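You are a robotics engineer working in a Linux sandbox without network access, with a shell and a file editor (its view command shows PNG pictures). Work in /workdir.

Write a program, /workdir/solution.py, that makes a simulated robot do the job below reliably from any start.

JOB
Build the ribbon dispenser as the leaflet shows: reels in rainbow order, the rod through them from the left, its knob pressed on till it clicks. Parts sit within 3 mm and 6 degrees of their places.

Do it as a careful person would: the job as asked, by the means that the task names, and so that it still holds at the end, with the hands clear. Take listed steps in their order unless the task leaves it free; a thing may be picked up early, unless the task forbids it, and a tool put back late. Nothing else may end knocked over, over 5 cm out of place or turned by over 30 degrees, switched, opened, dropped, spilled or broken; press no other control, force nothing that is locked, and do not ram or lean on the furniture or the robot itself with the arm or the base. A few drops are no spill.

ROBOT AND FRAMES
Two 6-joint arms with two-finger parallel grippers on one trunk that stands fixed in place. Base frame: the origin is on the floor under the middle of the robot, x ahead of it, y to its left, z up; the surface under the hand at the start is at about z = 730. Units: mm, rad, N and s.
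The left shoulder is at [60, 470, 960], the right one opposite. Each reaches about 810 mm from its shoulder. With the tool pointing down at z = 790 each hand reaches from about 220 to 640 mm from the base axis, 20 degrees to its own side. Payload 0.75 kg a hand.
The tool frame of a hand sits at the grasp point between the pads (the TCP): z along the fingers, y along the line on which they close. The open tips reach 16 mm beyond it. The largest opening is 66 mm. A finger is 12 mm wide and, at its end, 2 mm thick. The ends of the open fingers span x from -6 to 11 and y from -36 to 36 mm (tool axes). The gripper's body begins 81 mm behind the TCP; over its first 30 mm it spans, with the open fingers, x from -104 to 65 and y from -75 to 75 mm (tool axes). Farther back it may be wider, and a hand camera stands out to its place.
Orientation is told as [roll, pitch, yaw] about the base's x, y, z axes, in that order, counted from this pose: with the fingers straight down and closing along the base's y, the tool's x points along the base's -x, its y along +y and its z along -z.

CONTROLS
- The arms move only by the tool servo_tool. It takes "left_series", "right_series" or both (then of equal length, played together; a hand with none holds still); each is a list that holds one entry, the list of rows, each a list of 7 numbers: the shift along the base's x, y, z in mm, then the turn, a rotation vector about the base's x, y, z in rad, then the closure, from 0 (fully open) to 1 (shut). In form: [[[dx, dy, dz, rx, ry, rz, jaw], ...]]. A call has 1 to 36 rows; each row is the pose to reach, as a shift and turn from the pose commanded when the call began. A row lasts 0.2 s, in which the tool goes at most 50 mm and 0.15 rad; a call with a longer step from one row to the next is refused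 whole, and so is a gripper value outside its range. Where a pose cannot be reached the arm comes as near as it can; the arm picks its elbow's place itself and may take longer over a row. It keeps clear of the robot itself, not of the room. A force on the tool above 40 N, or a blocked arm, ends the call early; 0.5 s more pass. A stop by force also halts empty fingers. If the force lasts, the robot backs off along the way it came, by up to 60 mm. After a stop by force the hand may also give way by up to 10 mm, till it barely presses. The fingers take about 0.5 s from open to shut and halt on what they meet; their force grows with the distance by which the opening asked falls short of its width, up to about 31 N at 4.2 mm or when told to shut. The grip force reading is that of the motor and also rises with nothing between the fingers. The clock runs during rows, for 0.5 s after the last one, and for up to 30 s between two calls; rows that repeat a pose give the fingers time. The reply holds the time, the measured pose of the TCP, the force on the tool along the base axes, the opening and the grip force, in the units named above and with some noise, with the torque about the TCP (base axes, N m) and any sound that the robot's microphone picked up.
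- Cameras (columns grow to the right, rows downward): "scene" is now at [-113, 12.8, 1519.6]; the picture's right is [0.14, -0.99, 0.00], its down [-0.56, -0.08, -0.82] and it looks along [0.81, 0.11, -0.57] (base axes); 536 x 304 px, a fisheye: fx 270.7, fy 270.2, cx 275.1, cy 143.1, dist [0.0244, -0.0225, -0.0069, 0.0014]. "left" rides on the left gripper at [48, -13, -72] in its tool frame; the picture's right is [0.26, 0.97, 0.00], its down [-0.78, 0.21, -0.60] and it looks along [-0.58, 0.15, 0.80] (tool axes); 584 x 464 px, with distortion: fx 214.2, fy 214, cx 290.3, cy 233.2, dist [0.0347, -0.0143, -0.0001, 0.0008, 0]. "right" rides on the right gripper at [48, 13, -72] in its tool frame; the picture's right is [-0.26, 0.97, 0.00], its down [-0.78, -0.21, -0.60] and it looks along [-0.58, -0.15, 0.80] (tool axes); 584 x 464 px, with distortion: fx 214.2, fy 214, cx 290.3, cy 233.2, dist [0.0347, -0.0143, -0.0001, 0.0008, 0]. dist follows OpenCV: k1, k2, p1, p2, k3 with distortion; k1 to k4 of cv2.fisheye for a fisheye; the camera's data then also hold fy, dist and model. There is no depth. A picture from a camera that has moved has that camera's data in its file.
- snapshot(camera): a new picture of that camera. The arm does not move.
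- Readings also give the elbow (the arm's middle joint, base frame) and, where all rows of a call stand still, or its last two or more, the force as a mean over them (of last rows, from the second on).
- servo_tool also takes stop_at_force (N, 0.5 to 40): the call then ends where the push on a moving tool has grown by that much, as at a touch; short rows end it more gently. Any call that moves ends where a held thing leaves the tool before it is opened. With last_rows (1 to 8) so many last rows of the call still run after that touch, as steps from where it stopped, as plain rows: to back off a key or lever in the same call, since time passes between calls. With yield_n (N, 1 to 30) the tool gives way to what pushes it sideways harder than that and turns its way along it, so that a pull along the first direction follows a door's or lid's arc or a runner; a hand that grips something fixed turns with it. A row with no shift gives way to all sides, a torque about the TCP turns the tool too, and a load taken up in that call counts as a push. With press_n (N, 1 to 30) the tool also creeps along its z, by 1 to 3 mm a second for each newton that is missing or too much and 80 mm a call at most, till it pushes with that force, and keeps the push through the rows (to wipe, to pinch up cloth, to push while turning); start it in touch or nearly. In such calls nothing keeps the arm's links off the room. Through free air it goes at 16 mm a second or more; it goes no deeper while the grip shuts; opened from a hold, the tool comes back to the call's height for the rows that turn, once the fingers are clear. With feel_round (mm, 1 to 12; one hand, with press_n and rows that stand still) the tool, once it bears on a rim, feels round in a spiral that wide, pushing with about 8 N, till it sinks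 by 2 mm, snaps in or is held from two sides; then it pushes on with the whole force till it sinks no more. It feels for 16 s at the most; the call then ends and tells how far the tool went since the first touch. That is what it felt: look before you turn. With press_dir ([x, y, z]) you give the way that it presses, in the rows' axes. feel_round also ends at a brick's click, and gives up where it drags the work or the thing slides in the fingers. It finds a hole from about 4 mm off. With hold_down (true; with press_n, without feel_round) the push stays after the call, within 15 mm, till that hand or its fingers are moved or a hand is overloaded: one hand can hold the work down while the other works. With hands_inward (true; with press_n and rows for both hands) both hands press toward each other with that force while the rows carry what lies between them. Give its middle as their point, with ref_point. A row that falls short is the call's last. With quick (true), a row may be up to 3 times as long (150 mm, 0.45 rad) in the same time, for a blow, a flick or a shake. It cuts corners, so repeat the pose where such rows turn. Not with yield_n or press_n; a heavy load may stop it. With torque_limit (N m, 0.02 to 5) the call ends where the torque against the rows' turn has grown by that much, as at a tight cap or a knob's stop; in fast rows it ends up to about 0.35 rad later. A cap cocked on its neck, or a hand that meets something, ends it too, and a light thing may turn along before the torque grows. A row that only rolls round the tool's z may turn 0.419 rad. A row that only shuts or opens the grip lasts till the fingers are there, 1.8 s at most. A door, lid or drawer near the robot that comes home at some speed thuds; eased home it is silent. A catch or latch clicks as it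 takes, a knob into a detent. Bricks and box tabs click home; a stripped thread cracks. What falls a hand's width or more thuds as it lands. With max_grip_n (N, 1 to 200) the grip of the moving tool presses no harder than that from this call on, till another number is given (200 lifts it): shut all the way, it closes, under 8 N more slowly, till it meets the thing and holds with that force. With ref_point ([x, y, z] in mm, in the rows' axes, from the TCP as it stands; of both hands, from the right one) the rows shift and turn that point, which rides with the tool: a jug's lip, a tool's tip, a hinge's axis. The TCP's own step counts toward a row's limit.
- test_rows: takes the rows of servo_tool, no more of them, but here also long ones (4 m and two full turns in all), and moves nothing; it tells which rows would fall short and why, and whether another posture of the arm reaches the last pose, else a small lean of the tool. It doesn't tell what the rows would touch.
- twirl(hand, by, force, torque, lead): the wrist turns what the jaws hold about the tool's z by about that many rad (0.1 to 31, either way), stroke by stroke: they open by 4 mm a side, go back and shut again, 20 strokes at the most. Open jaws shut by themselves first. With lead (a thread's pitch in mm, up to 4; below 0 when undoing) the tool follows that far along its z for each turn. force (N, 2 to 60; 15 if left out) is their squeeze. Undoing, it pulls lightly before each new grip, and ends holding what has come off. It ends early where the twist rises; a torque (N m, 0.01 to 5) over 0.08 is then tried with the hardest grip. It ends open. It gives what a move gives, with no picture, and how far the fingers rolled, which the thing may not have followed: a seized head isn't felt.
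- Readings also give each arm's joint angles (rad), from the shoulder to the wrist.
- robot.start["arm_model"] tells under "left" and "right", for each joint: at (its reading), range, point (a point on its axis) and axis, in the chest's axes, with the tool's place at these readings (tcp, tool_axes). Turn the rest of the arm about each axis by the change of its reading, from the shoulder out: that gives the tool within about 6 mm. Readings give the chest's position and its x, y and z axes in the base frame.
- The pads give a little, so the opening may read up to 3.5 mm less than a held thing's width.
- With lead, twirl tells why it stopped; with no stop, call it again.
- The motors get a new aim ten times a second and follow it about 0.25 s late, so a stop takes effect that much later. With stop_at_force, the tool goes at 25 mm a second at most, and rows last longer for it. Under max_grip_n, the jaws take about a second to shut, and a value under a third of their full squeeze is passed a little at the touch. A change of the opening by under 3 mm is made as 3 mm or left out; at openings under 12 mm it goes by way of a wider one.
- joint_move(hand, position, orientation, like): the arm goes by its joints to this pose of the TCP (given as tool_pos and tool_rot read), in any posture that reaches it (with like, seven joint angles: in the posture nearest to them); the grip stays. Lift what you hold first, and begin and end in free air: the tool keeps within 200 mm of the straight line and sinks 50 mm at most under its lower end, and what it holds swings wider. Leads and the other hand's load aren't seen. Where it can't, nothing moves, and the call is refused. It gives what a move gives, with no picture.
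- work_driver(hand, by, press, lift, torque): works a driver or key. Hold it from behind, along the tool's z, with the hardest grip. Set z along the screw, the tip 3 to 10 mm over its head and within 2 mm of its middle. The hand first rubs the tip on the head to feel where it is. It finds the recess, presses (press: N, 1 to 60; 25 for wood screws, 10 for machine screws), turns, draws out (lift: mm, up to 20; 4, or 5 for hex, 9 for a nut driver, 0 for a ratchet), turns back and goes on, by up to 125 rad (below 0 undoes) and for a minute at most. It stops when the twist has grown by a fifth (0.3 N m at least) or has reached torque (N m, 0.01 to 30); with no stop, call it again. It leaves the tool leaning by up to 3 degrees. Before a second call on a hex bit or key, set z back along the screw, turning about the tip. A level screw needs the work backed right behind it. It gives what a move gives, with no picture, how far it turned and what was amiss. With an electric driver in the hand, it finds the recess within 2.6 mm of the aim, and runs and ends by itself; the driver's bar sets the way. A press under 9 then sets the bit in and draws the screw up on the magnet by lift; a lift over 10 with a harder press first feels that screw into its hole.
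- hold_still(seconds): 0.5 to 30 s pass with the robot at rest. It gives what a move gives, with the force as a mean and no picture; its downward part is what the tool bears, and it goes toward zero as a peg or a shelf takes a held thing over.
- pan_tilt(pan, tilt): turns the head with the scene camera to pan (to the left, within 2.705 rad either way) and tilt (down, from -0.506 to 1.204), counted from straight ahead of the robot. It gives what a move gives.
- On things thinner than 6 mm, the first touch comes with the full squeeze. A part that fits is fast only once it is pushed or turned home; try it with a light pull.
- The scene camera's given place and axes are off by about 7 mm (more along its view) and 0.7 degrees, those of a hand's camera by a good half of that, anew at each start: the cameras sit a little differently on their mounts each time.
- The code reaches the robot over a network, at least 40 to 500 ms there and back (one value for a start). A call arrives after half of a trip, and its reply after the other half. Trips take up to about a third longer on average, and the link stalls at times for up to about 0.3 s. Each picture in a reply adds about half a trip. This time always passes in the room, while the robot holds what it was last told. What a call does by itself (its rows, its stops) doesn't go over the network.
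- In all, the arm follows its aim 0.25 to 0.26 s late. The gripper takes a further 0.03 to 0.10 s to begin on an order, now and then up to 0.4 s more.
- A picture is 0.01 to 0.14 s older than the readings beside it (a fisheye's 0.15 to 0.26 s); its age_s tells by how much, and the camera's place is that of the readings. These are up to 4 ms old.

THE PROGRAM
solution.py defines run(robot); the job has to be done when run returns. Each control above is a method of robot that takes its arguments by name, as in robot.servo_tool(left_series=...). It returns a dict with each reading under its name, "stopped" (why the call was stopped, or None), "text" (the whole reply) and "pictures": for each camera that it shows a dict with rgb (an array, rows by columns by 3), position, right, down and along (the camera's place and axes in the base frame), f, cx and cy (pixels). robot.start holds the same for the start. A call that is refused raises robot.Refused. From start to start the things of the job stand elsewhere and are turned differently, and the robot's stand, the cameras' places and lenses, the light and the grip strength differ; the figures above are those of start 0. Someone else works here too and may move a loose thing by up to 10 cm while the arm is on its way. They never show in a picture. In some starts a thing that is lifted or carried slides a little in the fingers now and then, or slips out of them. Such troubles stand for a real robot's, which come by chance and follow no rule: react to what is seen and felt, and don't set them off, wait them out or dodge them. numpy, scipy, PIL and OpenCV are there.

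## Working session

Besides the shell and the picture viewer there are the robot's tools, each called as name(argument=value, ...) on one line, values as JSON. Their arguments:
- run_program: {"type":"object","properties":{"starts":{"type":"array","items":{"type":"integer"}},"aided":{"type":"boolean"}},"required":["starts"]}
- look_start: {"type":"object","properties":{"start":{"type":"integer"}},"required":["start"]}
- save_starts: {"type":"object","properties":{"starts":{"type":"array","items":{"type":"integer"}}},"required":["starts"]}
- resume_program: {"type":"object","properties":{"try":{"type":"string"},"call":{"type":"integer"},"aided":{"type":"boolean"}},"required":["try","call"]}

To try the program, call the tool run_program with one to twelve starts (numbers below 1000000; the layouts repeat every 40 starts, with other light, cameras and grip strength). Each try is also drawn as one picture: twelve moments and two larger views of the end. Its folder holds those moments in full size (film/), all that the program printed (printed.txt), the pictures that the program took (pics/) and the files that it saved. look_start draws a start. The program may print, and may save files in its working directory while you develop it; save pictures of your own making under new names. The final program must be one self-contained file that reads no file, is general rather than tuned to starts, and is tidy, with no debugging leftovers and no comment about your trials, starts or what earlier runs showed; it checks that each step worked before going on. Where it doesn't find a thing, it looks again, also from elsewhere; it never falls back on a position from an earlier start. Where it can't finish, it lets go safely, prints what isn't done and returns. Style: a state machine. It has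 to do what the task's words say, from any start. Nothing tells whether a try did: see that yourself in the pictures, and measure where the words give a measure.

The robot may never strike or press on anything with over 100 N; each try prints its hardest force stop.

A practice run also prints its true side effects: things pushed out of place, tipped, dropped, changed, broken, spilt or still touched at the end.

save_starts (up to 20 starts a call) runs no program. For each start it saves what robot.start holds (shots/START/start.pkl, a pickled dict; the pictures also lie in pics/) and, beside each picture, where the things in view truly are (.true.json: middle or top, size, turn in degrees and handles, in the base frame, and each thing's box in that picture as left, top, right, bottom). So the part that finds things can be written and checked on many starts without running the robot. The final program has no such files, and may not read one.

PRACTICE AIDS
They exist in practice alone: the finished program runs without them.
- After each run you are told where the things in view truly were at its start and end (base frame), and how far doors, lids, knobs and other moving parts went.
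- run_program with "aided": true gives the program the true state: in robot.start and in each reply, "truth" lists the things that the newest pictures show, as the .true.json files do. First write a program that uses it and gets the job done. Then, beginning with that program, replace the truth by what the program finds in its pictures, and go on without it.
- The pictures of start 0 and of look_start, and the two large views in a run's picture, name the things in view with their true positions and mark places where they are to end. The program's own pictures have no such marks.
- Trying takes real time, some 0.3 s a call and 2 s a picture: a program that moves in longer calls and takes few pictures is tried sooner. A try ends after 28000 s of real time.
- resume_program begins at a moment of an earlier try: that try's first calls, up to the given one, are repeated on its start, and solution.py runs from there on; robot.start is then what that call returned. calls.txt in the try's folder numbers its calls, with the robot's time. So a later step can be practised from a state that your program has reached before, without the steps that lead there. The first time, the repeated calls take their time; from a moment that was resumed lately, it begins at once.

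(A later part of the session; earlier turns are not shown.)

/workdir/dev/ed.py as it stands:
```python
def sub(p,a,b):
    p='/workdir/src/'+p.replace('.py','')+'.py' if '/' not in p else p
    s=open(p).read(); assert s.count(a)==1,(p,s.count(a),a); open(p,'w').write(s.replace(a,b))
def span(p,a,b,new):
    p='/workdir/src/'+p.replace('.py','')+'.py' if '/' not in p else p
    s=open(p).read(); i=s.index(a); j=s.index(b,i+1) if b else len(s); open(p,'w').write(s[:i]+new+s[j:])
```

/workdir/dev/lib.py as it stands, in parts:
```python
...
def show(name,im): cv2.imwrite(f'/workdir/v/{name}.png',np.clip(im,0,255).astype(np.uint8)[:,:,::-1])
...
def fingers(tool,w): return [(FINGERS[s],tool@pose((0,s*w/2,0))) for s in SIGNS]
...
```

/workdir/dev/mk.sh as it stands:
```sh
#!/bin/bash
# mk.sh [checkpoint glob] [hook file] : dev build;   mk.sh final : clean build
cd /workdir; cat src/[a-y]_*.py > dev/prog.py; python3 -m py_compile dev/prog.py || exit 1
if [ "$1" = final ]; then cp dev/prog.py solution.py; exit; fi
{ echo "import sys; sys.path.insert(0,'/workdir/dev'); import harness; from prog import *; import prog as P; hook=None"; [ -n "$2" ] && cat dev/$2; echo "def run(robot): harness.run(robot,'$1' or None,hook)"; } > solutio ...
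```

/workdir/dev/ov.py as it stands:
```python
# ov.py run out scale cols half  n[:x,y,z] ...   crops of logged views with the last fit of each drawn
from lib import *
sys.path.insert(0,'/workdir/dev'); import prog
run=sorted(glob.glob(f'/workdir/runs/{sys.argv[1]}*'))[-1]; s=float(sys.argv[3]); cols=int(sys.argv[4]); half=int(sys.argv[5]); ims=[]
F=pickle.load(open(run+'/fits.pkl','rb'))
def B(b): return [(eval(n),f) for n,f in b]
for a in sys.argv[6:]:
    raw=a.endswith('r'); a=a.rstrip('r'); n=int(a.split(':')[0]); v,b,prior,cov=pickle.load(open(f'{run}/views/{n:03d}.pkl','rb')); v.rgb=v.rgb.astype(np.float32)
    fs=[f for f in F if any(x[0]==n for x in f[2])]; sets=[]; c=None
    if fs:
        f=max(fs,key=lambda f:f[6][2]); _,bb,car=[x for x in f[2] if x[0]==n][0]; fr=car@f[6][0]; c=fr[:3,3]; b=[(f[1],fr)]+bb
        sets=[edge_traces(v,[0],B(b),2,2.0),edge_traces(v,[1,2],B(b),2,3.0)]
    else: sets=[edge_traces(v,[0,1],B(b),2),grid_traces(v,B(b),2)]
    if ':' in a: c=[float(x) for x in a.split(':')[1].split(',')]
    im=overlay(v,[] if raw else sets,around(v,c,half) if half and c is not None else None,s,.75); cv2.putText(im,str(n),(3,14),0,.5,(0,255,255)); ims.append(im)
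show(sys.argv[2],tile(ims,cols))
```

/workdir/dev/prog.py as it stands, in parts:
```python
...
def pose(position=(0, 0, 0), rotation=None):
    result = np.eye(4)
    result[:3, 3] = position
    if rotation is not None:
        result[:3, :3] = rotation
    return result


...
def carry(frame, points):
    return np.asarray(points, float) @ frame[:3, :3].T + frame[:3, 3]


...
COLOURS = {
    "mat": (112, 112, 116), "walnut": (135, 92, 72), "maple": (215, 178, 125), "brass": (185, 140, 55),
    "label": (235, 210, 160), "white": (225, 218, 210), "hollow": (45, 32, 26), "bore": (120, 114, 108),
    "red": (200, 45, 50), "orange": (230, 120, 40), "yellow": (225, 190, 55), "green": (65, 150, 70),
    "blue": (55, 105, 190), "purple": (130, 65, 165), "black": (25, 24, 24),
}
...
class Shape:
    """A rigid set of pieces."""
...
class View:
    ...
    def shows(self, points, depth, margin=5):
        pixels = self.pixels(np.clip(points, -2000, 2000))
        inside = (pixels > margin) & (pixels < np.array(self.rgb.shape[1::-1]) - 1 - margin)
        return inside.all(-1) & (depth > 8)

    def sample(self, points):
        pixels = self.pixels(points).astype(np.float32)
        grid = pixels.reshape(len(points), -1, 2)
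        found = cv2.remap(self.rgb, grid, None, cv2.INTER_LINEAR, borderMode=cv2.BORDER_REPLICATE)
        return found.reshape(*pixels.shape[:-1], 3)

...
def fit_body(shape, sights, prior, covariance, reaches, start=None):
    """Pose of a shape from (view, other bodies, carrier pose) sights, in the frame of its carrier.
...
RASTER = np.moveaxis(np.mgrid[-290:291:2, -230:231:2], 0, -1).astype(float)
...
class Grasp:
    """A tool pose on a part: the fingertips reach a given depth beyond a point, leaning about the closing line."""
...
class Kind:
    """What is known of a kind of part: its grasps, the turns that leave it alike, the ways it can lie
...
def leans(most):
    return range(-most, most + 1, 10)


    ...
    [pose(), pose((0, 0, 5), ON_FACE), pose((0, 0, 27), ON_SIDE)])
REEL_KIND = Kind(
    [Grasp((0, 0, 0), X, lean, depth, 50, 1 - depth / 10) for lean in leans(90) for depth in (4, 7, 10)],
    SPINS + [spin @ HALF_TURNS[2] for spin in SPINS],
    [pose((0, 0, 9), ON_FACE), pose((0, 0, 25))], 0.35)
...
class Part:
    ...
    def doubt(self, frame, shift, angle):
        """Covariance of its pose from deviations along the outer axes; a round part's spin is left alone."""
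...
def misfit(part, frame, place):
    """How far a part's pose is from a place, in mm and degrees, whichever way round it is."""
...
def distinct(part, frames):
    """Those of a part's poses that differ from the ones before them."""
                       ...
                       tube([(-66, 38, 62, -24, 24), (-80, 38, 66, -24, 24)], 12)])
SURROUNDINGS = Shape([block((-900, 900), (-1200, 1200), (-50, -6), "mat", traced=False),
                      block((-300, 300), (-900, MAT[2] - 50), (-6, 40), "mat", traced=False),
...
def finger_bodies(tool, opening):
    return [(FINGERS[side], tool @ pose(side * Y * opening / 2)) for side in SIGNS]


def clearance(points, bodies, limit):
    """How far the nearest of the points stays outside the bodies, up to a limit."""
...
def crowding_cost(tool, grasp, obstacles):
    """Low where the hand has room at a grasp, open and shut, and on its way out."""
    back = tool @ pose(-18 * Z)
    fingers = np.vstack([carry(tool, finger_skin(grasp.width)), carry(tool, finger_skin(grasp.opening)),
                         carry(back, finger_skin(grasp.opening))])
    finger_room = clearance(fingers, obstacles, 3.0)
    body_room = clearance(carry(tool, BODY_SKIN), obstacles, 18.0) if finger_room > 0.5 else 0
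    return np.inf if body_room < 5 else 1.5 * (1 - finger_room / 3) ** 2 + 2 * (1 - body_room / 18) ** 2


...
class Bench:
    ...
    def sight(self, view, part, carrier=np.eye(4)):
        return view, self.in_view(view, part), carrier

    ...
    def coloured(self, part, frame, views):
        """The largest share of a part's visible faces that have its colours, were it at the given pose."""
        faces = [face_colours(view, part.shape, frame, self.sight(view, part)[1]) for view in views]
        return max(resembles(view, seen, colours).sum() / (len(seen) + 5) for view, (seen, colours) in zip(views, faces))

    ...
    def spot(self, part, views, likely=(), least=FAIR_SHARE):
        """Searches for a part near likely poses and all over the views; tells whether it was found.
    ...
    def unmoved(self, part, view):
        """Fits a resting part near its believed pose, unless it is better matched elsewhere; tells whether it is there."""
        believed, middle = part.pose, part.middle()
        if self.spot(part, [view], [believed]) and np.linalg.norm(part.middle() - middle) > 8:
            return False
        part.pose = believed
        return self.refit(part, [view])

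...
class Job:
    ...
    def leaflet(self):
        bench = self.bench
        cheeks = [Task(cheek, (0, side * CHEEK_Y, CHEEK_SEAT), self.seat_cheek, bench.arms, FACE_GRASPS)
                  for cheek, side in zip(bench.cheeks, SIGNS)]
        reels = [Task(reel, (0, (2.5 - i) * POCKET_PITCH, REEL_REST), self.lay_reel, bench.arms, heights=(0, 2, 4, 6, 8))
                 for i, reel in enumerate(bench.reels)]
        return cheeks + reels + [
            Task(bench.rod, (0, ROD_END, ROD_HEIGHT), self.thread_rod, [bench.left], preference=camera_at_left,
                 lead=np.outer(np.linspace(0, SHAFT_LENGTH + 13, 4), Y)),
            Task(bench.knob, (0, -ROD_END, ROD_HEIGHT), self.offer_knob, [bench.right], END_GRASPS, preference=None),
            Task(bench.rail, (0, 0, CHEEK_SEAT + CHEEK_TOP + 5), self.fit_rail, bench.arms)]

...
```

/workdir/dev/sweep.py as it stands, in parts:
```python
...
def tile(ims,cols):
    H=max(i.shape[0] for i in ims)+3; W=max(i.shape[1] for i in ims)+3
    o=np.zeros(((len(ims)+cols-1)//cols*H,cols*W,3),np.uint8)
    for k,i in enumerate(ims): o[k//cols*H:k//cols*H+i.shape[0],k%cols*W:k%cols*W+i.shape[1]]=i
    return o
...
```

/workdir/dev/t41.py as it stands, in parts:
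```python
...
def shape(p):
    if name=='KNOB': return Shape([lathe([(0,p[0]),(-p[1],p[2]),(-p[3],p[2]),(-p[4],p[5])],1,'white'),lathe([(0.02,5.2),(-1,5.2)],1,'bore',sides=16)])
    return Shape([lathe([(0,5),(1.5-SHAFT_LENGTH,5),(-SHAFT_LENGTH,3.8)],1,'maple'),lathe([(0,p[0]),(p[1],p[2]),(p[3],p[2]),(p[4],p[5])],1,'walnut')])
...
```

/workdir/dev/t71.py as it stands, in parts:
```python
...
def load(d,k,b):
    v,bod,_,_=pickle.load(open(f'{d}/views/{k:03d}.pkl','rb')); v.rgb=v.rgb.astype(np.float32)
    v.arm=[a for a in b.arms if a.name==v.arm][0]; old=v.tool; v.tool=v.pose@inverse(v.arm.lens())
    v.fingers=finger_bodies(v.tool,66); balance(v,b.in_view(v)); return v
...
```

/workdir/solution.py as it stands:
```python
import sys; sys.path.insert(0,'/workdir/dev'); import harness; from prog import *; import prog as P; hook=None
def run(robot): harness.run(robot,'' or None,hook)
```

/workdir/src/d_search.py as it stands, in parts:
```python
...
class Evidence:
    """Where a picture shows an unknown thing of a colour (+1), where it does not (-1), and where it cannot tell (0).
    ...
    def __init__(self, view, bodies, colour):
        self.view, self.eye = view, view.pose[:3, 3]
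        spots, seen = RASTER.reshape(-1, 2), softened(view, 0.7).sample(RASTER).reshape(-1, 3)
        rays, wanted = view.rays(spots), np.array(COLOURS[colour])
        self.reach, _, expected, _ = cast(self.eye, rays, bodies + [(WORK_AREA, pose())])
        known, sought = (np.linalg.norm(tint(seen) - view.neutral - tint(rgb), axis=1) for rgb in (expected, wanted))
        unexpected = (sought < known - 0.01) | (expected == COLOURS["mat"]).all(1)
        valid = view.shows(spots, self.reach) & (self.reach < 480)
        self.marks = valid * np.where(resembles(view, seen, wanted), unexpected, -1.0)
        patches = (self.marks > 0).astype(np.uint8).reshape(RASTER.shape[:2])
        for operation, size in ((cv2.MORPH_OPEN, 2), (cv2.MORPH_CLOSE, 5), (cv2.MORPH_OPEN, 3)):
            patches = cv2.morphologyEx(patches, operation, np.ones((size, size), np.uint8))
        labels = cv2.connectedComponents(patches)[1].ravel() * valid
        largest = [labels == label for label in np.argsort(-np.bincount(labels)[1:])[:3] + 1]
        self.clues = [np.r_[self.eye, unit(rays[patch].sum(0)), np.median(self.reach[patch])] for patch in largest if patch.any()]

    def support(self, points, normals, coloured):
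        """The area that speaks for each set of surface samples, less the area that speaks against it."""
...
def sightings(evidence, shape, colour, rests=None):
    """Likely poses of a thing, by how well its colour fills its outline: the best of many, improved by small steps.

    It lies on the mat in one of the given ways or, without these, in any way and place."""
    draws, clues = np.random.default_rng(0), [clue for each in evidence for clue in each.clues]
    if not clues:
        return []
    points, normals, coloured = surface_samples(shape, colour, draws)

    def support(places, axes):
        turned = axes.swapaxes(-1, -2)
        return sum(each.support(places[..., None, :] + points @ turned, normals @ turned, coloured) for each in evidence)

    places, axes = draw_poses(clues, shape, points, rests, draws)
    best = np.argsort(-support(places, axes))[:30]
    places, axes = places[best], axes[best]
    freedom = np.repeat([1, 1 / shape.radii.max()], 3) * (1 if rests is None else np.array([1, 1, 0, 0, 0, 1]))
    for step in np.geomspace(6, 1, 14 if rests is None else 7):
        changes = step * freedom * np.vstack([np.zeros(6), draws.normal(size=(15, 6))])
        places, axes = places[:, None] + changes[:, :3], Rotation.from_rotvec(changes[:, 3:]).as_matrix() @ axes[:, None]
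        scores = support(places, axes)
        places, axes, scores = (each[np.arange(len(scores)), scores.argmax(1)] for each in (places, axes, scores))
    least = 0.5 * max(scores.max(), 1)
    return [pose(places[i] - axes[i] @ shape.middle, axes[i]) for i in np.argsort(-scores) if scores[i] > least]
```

View /workdir/v/a.png

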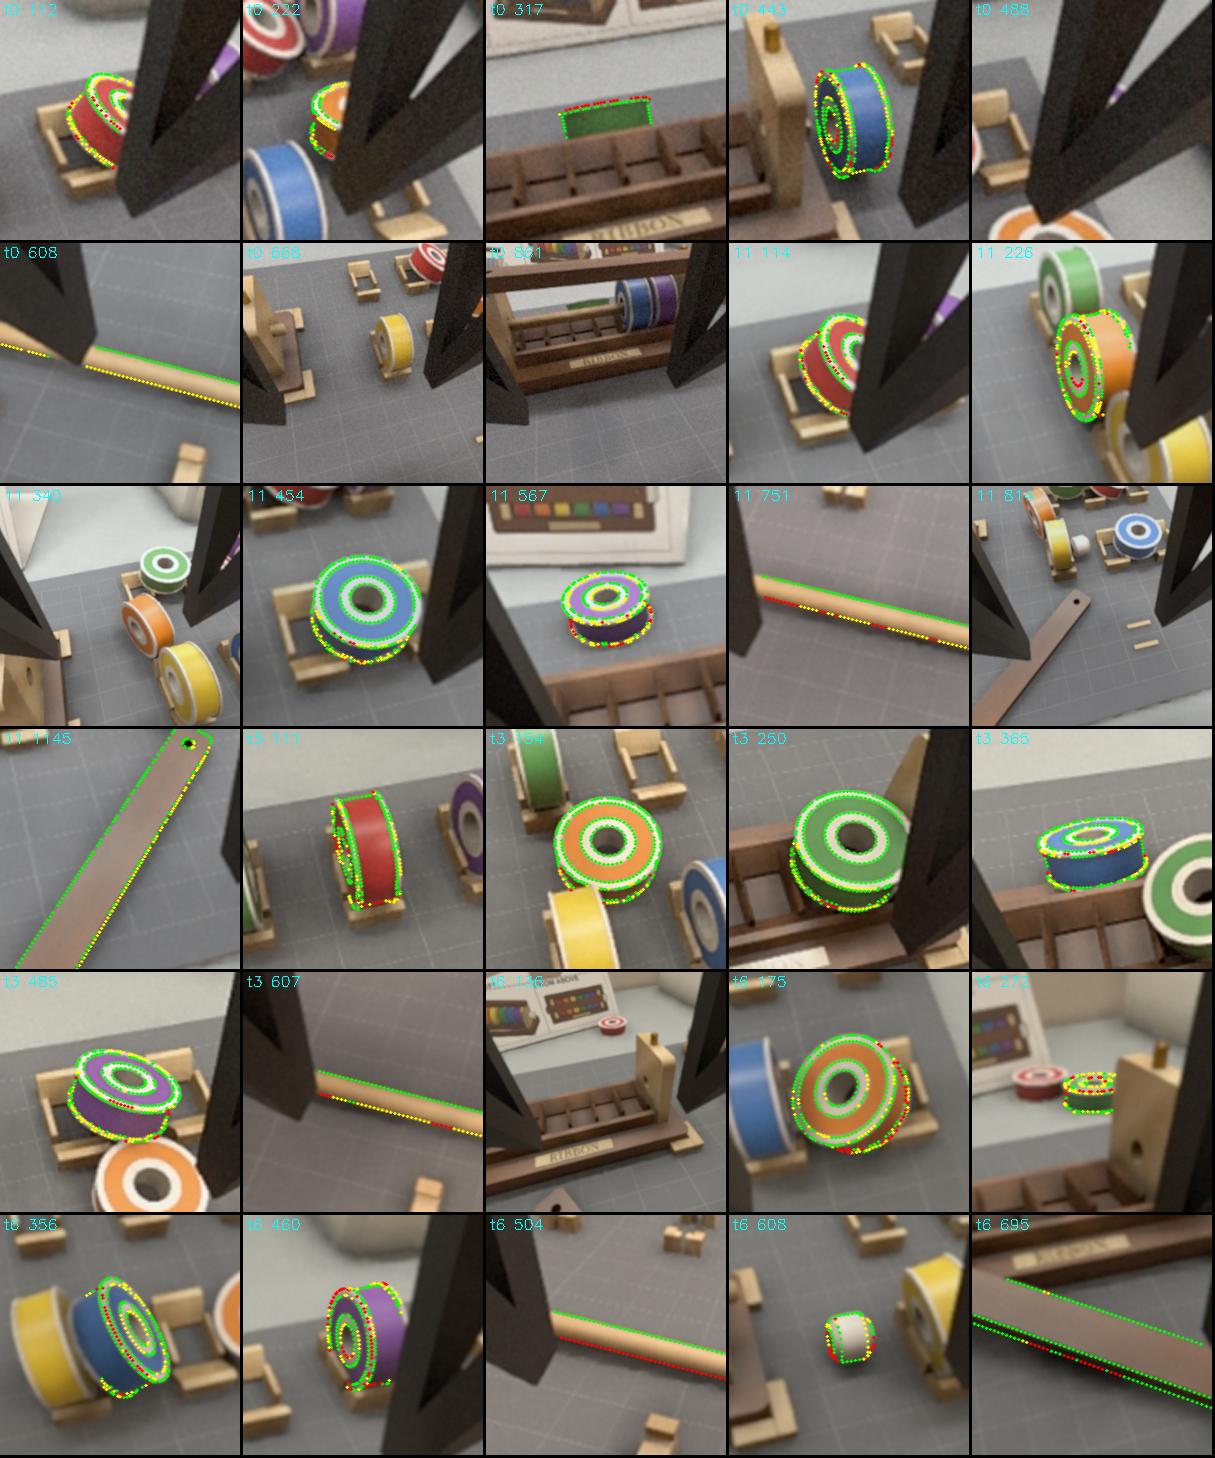

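```bash
cd /workdir/dev; export OMP_NUM_THREADS=1 OPENBLAS_NUM_THREADS=1; awk '$1>=608 && $1<=690' ../runs/042_start6/trace.txt | grep -B2 "PRINT\|spot\|STATE take" | grep -v "^--" | grep -v "^.*colour" | cut -c1-170 | grep "PRINT\|spot\|plan\|fit KNOB" | tail -42
```

```text
624 2241 PRINT the knob is not where it was
629 2253     fit KNOB 4 0.09 [ 0.8  0.3  0.4 -0.3 -0.   0.4] sd [2.5 0.5 3.3 2.6 0.  4.2]
629 2253     fit KNOB 11 0.17 [ 0.4  0.3 -0.6  0.2  0.   0.1] sd [0.7 2.3 2.9 4.3 0.  2.6]
629 2253 spot knob True 1 [ -12.4 -138.6   11.1] [ 0.  1. -0.]
636 2271     fit KNOB 13 0.09 [-0.7  0.5 -1.4 -0.5 -0.  -1.3] sd [1.1 0.4 1.  2.5 0.  2.9]
636 2271     fit KNOB 17 0.12 [-0.4  1.3  0.2 -0.1  0.   0.3] sd [0.4 1.3 1.6 3.7 0.  2. ]
636 2271 spot knob True 4 [ -12.7 -138.5   11.7] [ 0.  1. -0.]
636 2271 plan right 1.0 take [ 0.  5. -9.] cam [0. 9. 5.] leave [ 1.  5. -9.] cam [-1.  9.  5.] [ -0.2 -83.3  43.8] tcp [  0.  -16.8   8.2] 0.1s
636 2271 plan right 1.0 take [ 0.  5. -9.] cam [0. 9. 5.] leave [ 1.  5. -9.] cam [-1.  9.  5.] [ -0.2 -83.3  43.8] tcp [  0.  -16.8   8.2] 0.1s
639 2291     fit KNOB 21 0.35 [ 0.   0.2 -0.7  0.5  0.   0.9] sd [0.7 1.8 2.5 2.7 0.  2.4]
639 2291 spot knob False 1 False False
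641 2294     fit KNOB 1 0.04 [-0.2 -0.  -0.   0.  -0.  -0.2] sd [0.7 0.8 0.3 1.5 0.  2.9]
641 2294 PRINT the knob is not between the fingers
646 2307     fit KNOB 3 0.08 [ 0.4  0.3  0.6 -0.4 -0.   0.1] sd [2.5 0.9 3.4 4.1 0.  4.1]
646 2307     fit KNOB 11 0.18 [ 0.4  0.8 -0.7  1.   0.   0.2] sd [0.7 2.2 2.8 4.  0.  2.6]
646 2307 spot knob True 1 [ -12.3 -138.7   11. ] [ 0.  1. -0.]
653 2325     fit KNOB 13 0.09 [-0.5  0.9 -0.8  2.2  0.  -0.7] sd [1.  0.5 0.9 3.  0.  3. ]
653 2325     fit KNOB 16 0.11 [-0.5  1.5 -0.3  0.6  0.   0.8] sd [0.3 1.  1.3 3.6 0.  1.9]
653 2325 spot knob True 4 [ -12.7 -138.5   11.7] [ 0.  1. -0.]
653 2325 plan right 1.0 take [ 0.  5. -9.] cam [0. 9. 5.] leave [ 1.  5. -9.] cam [-1.  9.  5.] [ -0.2 -83.3  43.8] tcp [  0.  -16.8   8.2] 0.0s
653 2325 plan right 1.0 take [ 0.  5. -9.] cam [0. 9. 5.] leave [ 1.  5. -9.] cam [-1.  9.  5.] [ -0.2 -83.3  43.8] tcp [  0.  -16.8   8.2] 0.0s
656 2345     fit KNOB 14 0.25 [ 0.6 -1.8  0.1 -0.  -0.3  3.3] sd [0.3 0.8 1.  0.2 1.8 2.8]
656 2345     fit KNOB 23 0.37 [-0.1 -0.4 -0.2 -0.1  0.  -0. ] sd [0.7 1.6 2.4 2.6 0.  2.4]
656 2345 spot knob False 1 False False
658 2348     fit KNOB 1 0.06 [-0.2  0.1  0.  -0.1 -0.  -0.2] sd [0.6 0.7 0.3 1.4 0.  2.8]
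658 2348 PRINT the knob is not between the fingers
663 2359     fit KNOB 5 0.12 [ 0.8  0.2  1.2 -2.  -0.   0.2] sd [2.2 0.6 3.2 2.9 0.  4.1]
663 2359     fit KNOB 11 0.17 [ 0.6  0.1 -0.  -0.4 -0.  -0.1] sd [0.7 2.1 2.8 4.1 0.  2.6]
663 2359 spot knob True 1 [ -12.4 -138.7   11.1] [ 0.  1. -0.]
670 2377     fit KNOB 13 0.09 [-0.1  0.6 -1.2  0.3  0.  -1.2] sd [0.9 0.4 0.9 2.9 0.  3. ]
670 2377     fit KNOB 17 0.12 [-0.4  1.9  0.4  0.8 -0.   0.8] sd [0.4 0.8 1.2 3.2 0.  1.9]
670 2377 spot knob True 4 [ -12.7 -138.7   11.8] [ 0.  1. -0.]
670 2377 plan right 1.0 take [ 0.  5. -9.] cam [0. 9. 5.] leave [ 1.  5. -9.] cam [-1.  9.  5.] [ -0.2 -83.3  43.8] tcp [  0.  -16.8   8.2] 0.0s
670 2377 plan right 1.0 take [ 0.  5. -9.] cam [0. 9. 5.] leave [ 1.  5. -9.] cam [-1.  9.  5.] [ -0.2 -83.3  43.8] tcp [  0.  -16.8   8.2] 0.1s
673 2397     fit KNOB 24 0.37 [-0.4  1.3 -0.  -0.  -0.  -8.3] sd [0.4 0.6 0.9 1.5 0.4 2.4]
673 2397     fit KNOB 26 0.42 [ 0.2  1.1 -1.9  0.7  0.   1.4] sd [0.6 1.4 2.2 2.8 0.1 2.3]
673 2397 spot knob False 1 False False
676 2401     fit KNOB 7 0.25 [-0.2 -0.2 -0.   0.1 -0.  -0.3] sd [0.4 0.5 0.3 1.4 0.1 2.4]
676 2401 PRINT the knob is not between the fingers
679 2408 PRINT GIVE UP knob
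685 2420 plan right 1.7 take [  2.   1. -10.] cam [-9. -5. -2.] leave [  0.   2. -10.] cam [  0. -10.  -2.] [-0.6 -0.2 83.3] tcp [ 0.  33.  15.2] 0.1s
687 2428 spot tie rail True 1 [-136.9  -19.9    5.3] [-0.9 -0.5 -0. ]
```

```bash
cd /workdir/dev; export OMP_NUM_THREADS=1 OPENBLAS_NUM_THREADS=1; P=-12,-138,11; python3 ov.py 042_start6 a 3 4 50 631:${P}r 633:${P}r 636:${P}r 639:${P}r 641:${P}r 641:${P} 676:${P}r 676:${P} 2>&1 | tail -3; ls ../runs/042_start6/views | awk '$1>"628" && $1<"642"' | tr '\n' ' '
```

```text
629.pkl 631.pkl 633.pkl 636.pkl 639.pkl 641.pkl 
```

View /workdir/v/a.png

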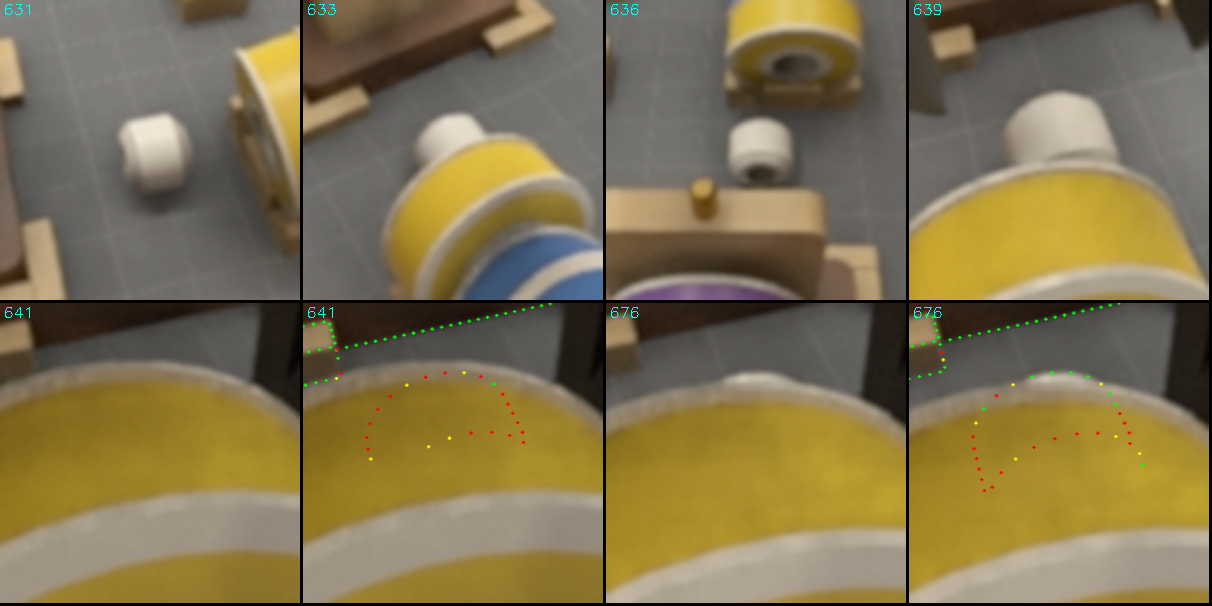

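```bash
cd /workdir/dev; cat > u.py <<'EOF'
from ed import *
sub('f_parts','''REEL_KIND = Kind(
    [Grasp((0, 0, 0), X, lean, depth, 50, 1 - depth / 10) for lean in leans(90) for depth in (4, 7, 10)],
''','''RIM_GRASPS = [Grasp((0, 0, 0), X, lean, depth, 50, 1 - depth / 10) for lean in leans(90) for depth in (4, 7, 10)]
REEL_KIND = Kind(
    RIM_GRASPS + [Grasp((0, 0, 0), X, lean, -2, 50, 2) for lean in leans(90) if abs(lean) > 40]
    + [Grasp((0, 0, 20), Y, lean, 7, 18, 1.5) for lean in (-40, 0, 40)],
''')
sub('h_job','self.lay_reel, bench.arms, heights=(0, 2, 4, 6, 8))\n                 for i','self.lay_reel, bench.arms, RIM_GRASPS,\n                      heights=(0, 2, 4, 6, 8)) for i')
sub('f_parts','''SURROUNDINGS = Shape(''','''SIGHT_LINE = np.linspace((48, 0, -72), (10, 0, 0), 18)
SURROUNDINGS = Shape(''')
sub('f_parts','''open and shut, and on its way out."""''','''open and shut, and on its way out, and its camera sees the fingers."""''')
sub('f_parts','''    return np.inf if body_room < 5 else 1.5 * (1 - finger_room / 3) ** 2 + 2 * (1 - body_room / 18) ** 2
''','''    if body_room < 5:
        return np.inf
    hidden = clearance(carry(tool, SIGHT_LINE), obstacles, 0.0) < 0
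    return 1.5 * (1 - finger_room / 3) ** 2 + 2 * (1 - body_room / 18) ** 2 + 3 * hidden
''')
EOF
PYTHONPATH=. python3 u.py; ./mk.sh; export OMP_NUM_THREADS=1 OPENBLAS_NUM_THREADS=1; (timeout 570 python3 t71.py '042_start[03]' reel plan > o0.txt &); timeout 570 python3 t71.py '042_start[16]' reel plan > o1.txt; sleep 2; cat o0.txt o1.txt | awk -F'|' '{print $1,$3}'
```

```text
t0 112 red reel    [  74.4 -261.2   19.7] [ 0.  -0.5  0.9] 0.70 c0.86 3.7s plan r 2.8 w50 lay_reel [-0.2 56.  43.5] 11s
t0 222 orange reel    [   7.9 -296.4   19.9] [-0.5  0.  -0.9] 0.70 c0.93 4.5s plan r 5.2 w50 lay_reel [-0.2 33.5 45.5] 29s
t0 317 green reel    [53.1 -3.  20.6] [-0.5  0.  -0.9] 0.61 c0.59 3.8s plan r 3.5 w50 lay_reel [ -0.3 -11.5  43.6] 10s
t0 443 blue reel    [   6.1 -115.6   25.6] [-0. -1.  0.] 0.55 c0.82 3.9s plan r 1.5 w50 lay_reel [ -0.3 -34.   43.6] 1s
t0 488 purple reel    [  74.  -355.1    7.4] [ 0.  -0.2  1. ] 0.74 c0.82 4.0s plan r 2.5 w50 set_down [ -25.  -240.    27.3] 28s
t3 111 red reel    [  75.3 -239.5   26.6] [-0. -1.  0.] 0.64 c0.92 4.6s plan r 1.4 w50 lay_reel [-0.2 56.  43.6] 1s
t3 154 orange reel    [  26.7 -204.1    8.9] [0. 0. 1.] 0.84 c0.88 3.8s plan r 0.7 w50 set_down [-105.  -45.    9.] 37s
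t3 250 green reel    [  0.8 -48.7  41.6] [ 0. -0.  1.] 0.82 c0.83 5.6s plan r 1.1 w50 set_down [-105.  -45.    9.] 38s
t3 365 blue reel    [52.1 -4.6 20.8] [-0.5  0.  -0.9] 0.68 c0.84 4.2s plan r 3.0 w50 set_down [ -25.  -240.    27.3] 32s
11 114 red reel    [  79.  -262.6   18.6] [-0.  -0.4  0.9] 0.72 c0.87 4.5s plan r 2.7 w50 lay_reel [-0.2 56.2 43.5] 11s
11 226 orange reel    [  25.  -174.7   25.9] [-0. -1. -0.] 0.61 c0.90 4.8s plan r 1.5 w18 set_down [ -25.  -300.    27.3] 28s
11 340 green reel    none 4.8s
11 454 blue reel    [ -25.1 -267.1   21.1] [ 0. -0.  1.] 0.71 c0.84 5.2s plan r 2.9 w50 set_down [ -25.  -240.    27.3] 33s
11 567 purple reel    [99.5 -3.2  9.3] [ 0. -0.  1.] 0.51 c0.71 4.0s NO GRASP 44s
t6 136 red reel    none 1.4s
t6 175 orange reel    [ -27.2 -277.9   18.9] [0.  0.5 0.9] 0.68 c0.83 4.6s plan r 4.4 w50 lay_reel [-0.2 33.6 47.5] 21s
t6 272 green reel    [ 181.1 -134.1    5.1] [ 0. -0.  1.] 0.50 c0.75 5.0s NO GRASP 28s
t6 356 blue reel    [ -24.4 -203.6   25.3] [-0.   0.8 -0.6] 0.68 c0.80 5.0s plan r 4.9 w50 lay_reel [ -0.4 -33.9  43.6] 27s
t6 460 purple reel    [  75.2 -239.8   27.1] [0. 1. 0.] 0.56 c0.77 5.0s plan r 2.6 w50 lay_reel [ -0.4 -56.4  43.6] 11s
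```

```bash
cd /workdir/dev; cat > t73.py <<'EOF'
from t71 import *
for d in sorted(glob.glob('/workdir/runs/'+sys.argv[1]+'*')):
    V=sorted(int(os.path.basename(f)[:-4]) for f in glob.glob(d+'/views/*'))
    cks=sorted(glob.glob(d+'/ck/*_take.pkl'),key=lambda f:int(os.path.basename(f).split('_')[0]))
    job,st,n=H.U(open(cks[0],'rb')).load(); b=job.bench; was=b.rail.pose; b.rail.pose=None
    vs=[load(d,k,b) for k in V if k<=n]; t=time.time(); ok=b.spot(b.rail,vs); print(d[-7:],'rail',ok,ok and np.array(misfit(b.rail,b.rail.pose,was)),'%.0fs'%(time.time()-t)); o=''
    for ck in cks:
        job,st,n=H.U(open(ck,'rb')).load(); b=job.bench; p=job.part; p.pose=was=job.plan.start
        v=load(d,[k for k in V if k>n][0],b); v.fingers=finger_bodies(v.tool,job.plan.grasp.opening)
        ok=b.unmoved(p,v); true=p.pose; p.pose=None; f=b.spot(p,[v]); o+=' %s:%d/%s'%(p.name[:3],ok,'%.0f'%misfit(p,p.pose,true)[0] if f else '-')
    print(o,flush=True)
EOF
export OMP_NUM_THREADS=1 OPENBLAS_NUM_THREADS=1; (timeout 570 python3 t73.py '042_start[03]' > o0.txt &); timeout 570 python3 t73.py '042_start[16]' > o1.txt; sleep 8; cat o0.txt o1.txt
```

```text
_start0 rail True [0. 0.] 13s
 che:1/0 che:1/- che:1/- red:1/1 ora:1/1 gre:1/1 blu:1/1 blu:1/0 pur:1/1 pur:1/0 pur:1/1 rod:1/191 rod:1/0 kno:1/0 tie:1/0 tie:1/0
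_start3 rail True [0. 0.] 12s
 che:1/0 che:1/0 che:1/0 red:1/1 red:1/0 ora:1/1 gre:1/1 blu:1/1 pur:1/1 rod:1/18 rod:1/182
start11 rail True [0. 0.] 10s
 che:1/- che:1/- che:1/0 red:1/1 ora:1/1 gre:1/1 gre:1/2 blu:1/1 pur:1/1 rod:1/7 rod:1/0 kno:1/5 kno:1/1 kno:1/18 kno:1/1 kno:1/0 tie:1/0 tie:1/0
_start6 rail True [14.2  0.1] 13s
 che:1/0 che:1/0 che:1/0 che:1/23 red:1/2 ora:1/0 gre:1/1 blu:1/0 pur:1/1 pur:1/1 rod:1/7 rod:1/11 rod:1/- kno:1/0 kno:0/- kno:1/- kno:1/- kno:1/- tie:1/0 tie:1/19
```

```bash
cd /workdir/dev; cat > t74.py <<'EOF'
from t71 import *
d='/workdir/runs/042_start6'
V=sorted(int(os.path.basename(f)[:-4]) for f in glob.glob(d+'/views/*'))
cks=sorted(glob.glob(d+'/ck/*_take.pkl'),key=lambda f:int(os.path.basename(f).split('_')[0]))
job,st,n=H.U(open(cks[0],'rb')).load(); b=job.bench; part=b.rail; print(part.pose[:3,3]); b.rail.pose=None
vs=[load(d,k,b) for k in V if k<=n]; S=[b.sight(v,part) for v in vs]
E=[Evidence(v,bo,part.colour) for v,bo,_ in S]; ims=[]
for rests in (part.kind.rests,None):
  fr=distinct(part,sightings(E,part.shape,part.colour,rests)); print(len(fr))
  for f in fr[:6]:
    r=fit_body(part.shape,S,f,part.doubt(f,(5,5,1),(2,2,8)),(12,8,5,3,2)); print('  ',f[:3,3],f[:3,1],r[0][:3,3],'%.0f/%.2f c%.2f'%(r[2],r[3],b.coloured(part,r[0],vs)))
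for e,v in list(zip(E,vs))[::2]:
    im=v.sample(RASTER).transpose(1,0,2)[::-1,::-1]; m=e.marks.reshape(RASTER.shape[:2]).T[::-1,::-1]; ims+=[im,np.dstack([m*100+100]*3)]
lib.show('a',lib.tile(ims,4))
EOF
export OMP_NUM_THREADS=1 OPENBLAS_NUM_THREADS=1; python3 t74.py
```

```text
[-136.9  -19.9    4.9]
12
   [-124.8  -13.7    5. ] [-0.9 -0.5  0. ] [-124.5  -12.9    4.9] 632/0.57 c0.97
   [-148.6  -26.1    5. ] [0.9 0.5 0. ] [-148.1  -26.1    4.8] 624/0.52 c0.98
   [-116.7   -9.2    5. ] [-0.9 -0.5  0. ] [-120.9  -10.9    4.9] 607/0.55 c0.98
   [-158.1  -32.1    5. ] [0.9 0.5 0. ] [-156.8  -31.     4.8] 574/0.48 c0.98
   [-109.7   -4.9    5. ] [-0.9 -0.5  0. ] [-112.6   -6.3    4.9] 576/0.55 c0.97
   [-98.7   2.2   5. ] [-0.9 -0.5  0. ] [-107.2   -3.2    4.9] 548/0.57 c0.97
17
   [-126.3  -14.3    5.6] [-0.9 -0.5  0.1] [-129.3  -15.6    4.9] 643/0.57 c0.96
   [-124.2  -13.3    3.3] [0.9 0.5 0.1] [-124.6  -12.9    4.9] 602/0.55 c0.98
   [-122.1  -11.1    4.6] [-0.9 -0.5  0.1] [-124.   -12.9    5.4] 430/0.42 c0.98
   [-111.3   -4.7   -0.3] [-0.9 -0.5  0.1] [-113.4   -7.4   -0.5] 255/0.36 c0.98
   [-141.8  -22.9    4.2] [-0.9 -0.5 -0.1] [-137.6  -18.7    2.7] 278/0.38 c0.98
   [-106.5   -3.4    5.7] [-0.9 -0.5 -0.1] [-110.5   -5.3    5.1] 527/0.53 c0.97
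```

View /workdir/v/a.png

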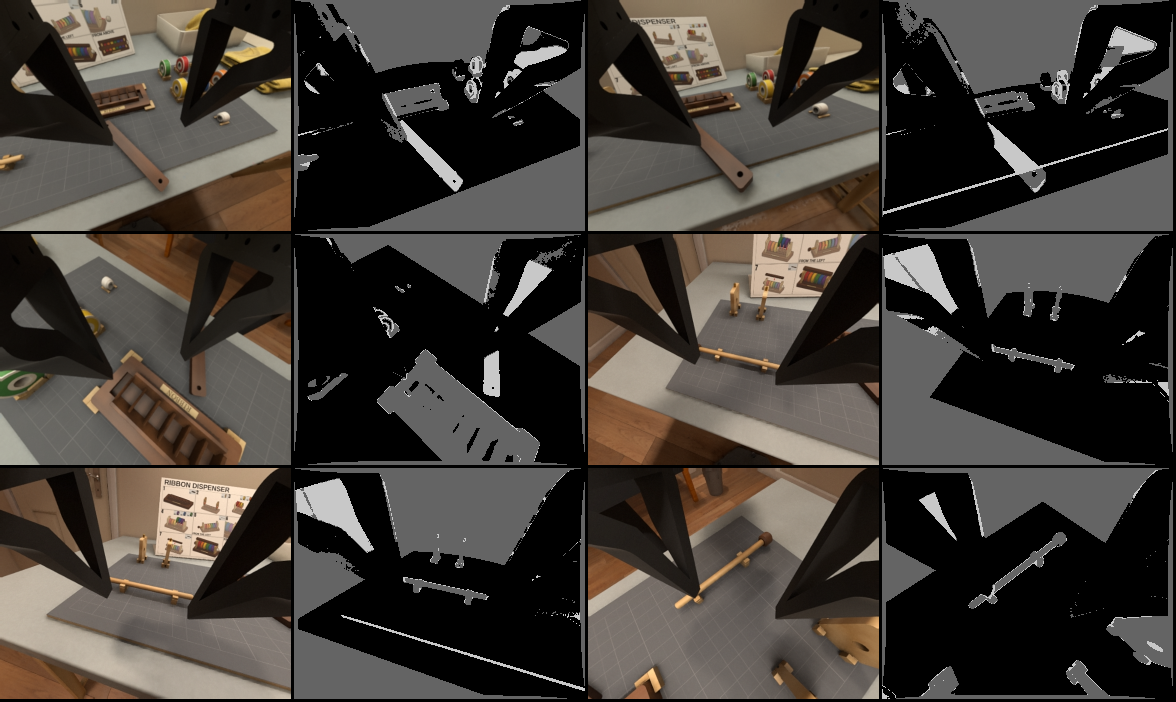

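```bash
cd /workdir/dev; cat > u.py <<'EOF'
from ed import *
sub('d_search','''valid = view.shows(spots, self.reach) & (self.reach < 480)''','''valid = view.shows(spots, self.reach) & (self.reach < 480) & (expected != COLOURS["black"]).any(1)''')
span('d_search','    for step in np.geomspace(6, 1,','        scores = support(places, axes)','''    for step in np.geomspace(4, 1, 16 if rests is None else 10):
        changes = step * draws.normal(size=(len(axes), 16, 2, 3)) ** 3 @ axes.swapaxes(1, 2)[:, None]
        changes = changes.reshape(-1, 16, 6) * freedom * (np.arange(16) > 0)[:, None]
        turns = Rotation.from_rotvec(changes[..., 3:].reshape(-1, 3)).as_matrix().reshape(-1, 16, 3, 3)
        places, axes = places[:, None] + changes[..., :3], turns @ axes[:, None]
''')
EOF
PYTHONPATH=. python3 u.py; ./mk.sh; export OMP_NUM_THREADS=1 OPENBLAS_NUM_THREADS=1; python3 t74.py; (timeout 500 python3 t73.py '042_start[03]' > o0.txt &); timeout 500 python3 t73.py '042_start[16]' > o1.txt; sleep 8; cat o0.txt o1.txt
```

```text
[-136.9  -19.9    4.9]
5
   [-136.   -19.1    5. ] [0.9 0.5 0. ] [-136.9  -19.9    4.9] 810/0.71 c0.99
   [-124.6  -13.3    5. ] [-0.9 -0.5  0. ] [-124.5  -12.9    4.9] 633/0.57 c0.97
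   [-147.7  -26.3    5. ] [0.9 0.5 0. ] [-146.6  -25.3    4.8] 622/0.52 c0.97
   [-154.2  -29.5    5. ] [0.9 0.5 0. ] [-151.8  -28.3    4.8] 599/0.50 c0.98
   [-85.2   4.3   5. ] [0.9 0.4 0. ] [-93.6   4.4   4.9] 488/0.55 c0.97
19
   [-137.8  -20.6    5.4] [-0.9 -0.5 -0. ] [-136.9  -19.8    4.9] 774/0.69 c0.99
   [-137.5  -20.3    1.6] [-0.9 -0.5 -0. ] [-136.8  -20.     5. ] 779/0.69 c0.99
   [-139.4  -21.8    8.2] [ 0.9  0.5 -0.1] [-136.8  -20.     5.1] 779/0.68 c0.99
   [-133.2  -18.     3.4] [0.9 0.5 0.1] [-136.8  -20.     5. ] 781/0.69 c0.99
   [-122.5  -12.7    4.8] [-0.9 -0.5 -0. ] [-124.5  -13.1    5. ] 593/0.54 c0.97
   [-137.2  -20.2    5.3] [ 0.9  0.5 -0.1] [-137.1  -19.3    3.3] 327/0.29 c0.98
_start0 rail True [0. 0.] 12s
 che:1/3 che:1/- che:1/0 red:1/1 ora:1/1 gre:1/1 blu:1/1 blu:1/0 pur:1/1 pur:1/0 pur:1/1 rod:1/189 rod:1/19 kno:1/1 tie:1/0 tie:1/0
_start3 rail True [0. 0.] 10s
 che:1/0 che:1/0 che:1/0 red:1/1 red:1/0 ora:1/1 gre:1/1 blu:1/1 pur:1/1 rod:1/189 rod:1/163
start11 rail True [0. 0.] 10s
 che:1/- che:1/- che:1/0 red:1/1 ora:1/1 gre:1/1 gre:1/2 blu:1/1 pur:1/2 rod:1/173 rod:1/185 kno:1/0 kno:1/18 kno:1/18 kno:1/1 kno:1/0 tie:1/0 tie:1/0
_start6 rail True [0. 0.] 9s
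 che:1/2 che:1/0 che:1/- che:1/13 red:1/2 ora:1/0 gre:1/1 blu:1/1 pur:1/1 pur:1/1 rod:1/188 rod:1/184 rod:0/0 kno:1/0 kno:0/0 kno:0/0 kno:0/0 kno:1/- tie:1/0 tie:1/33
```

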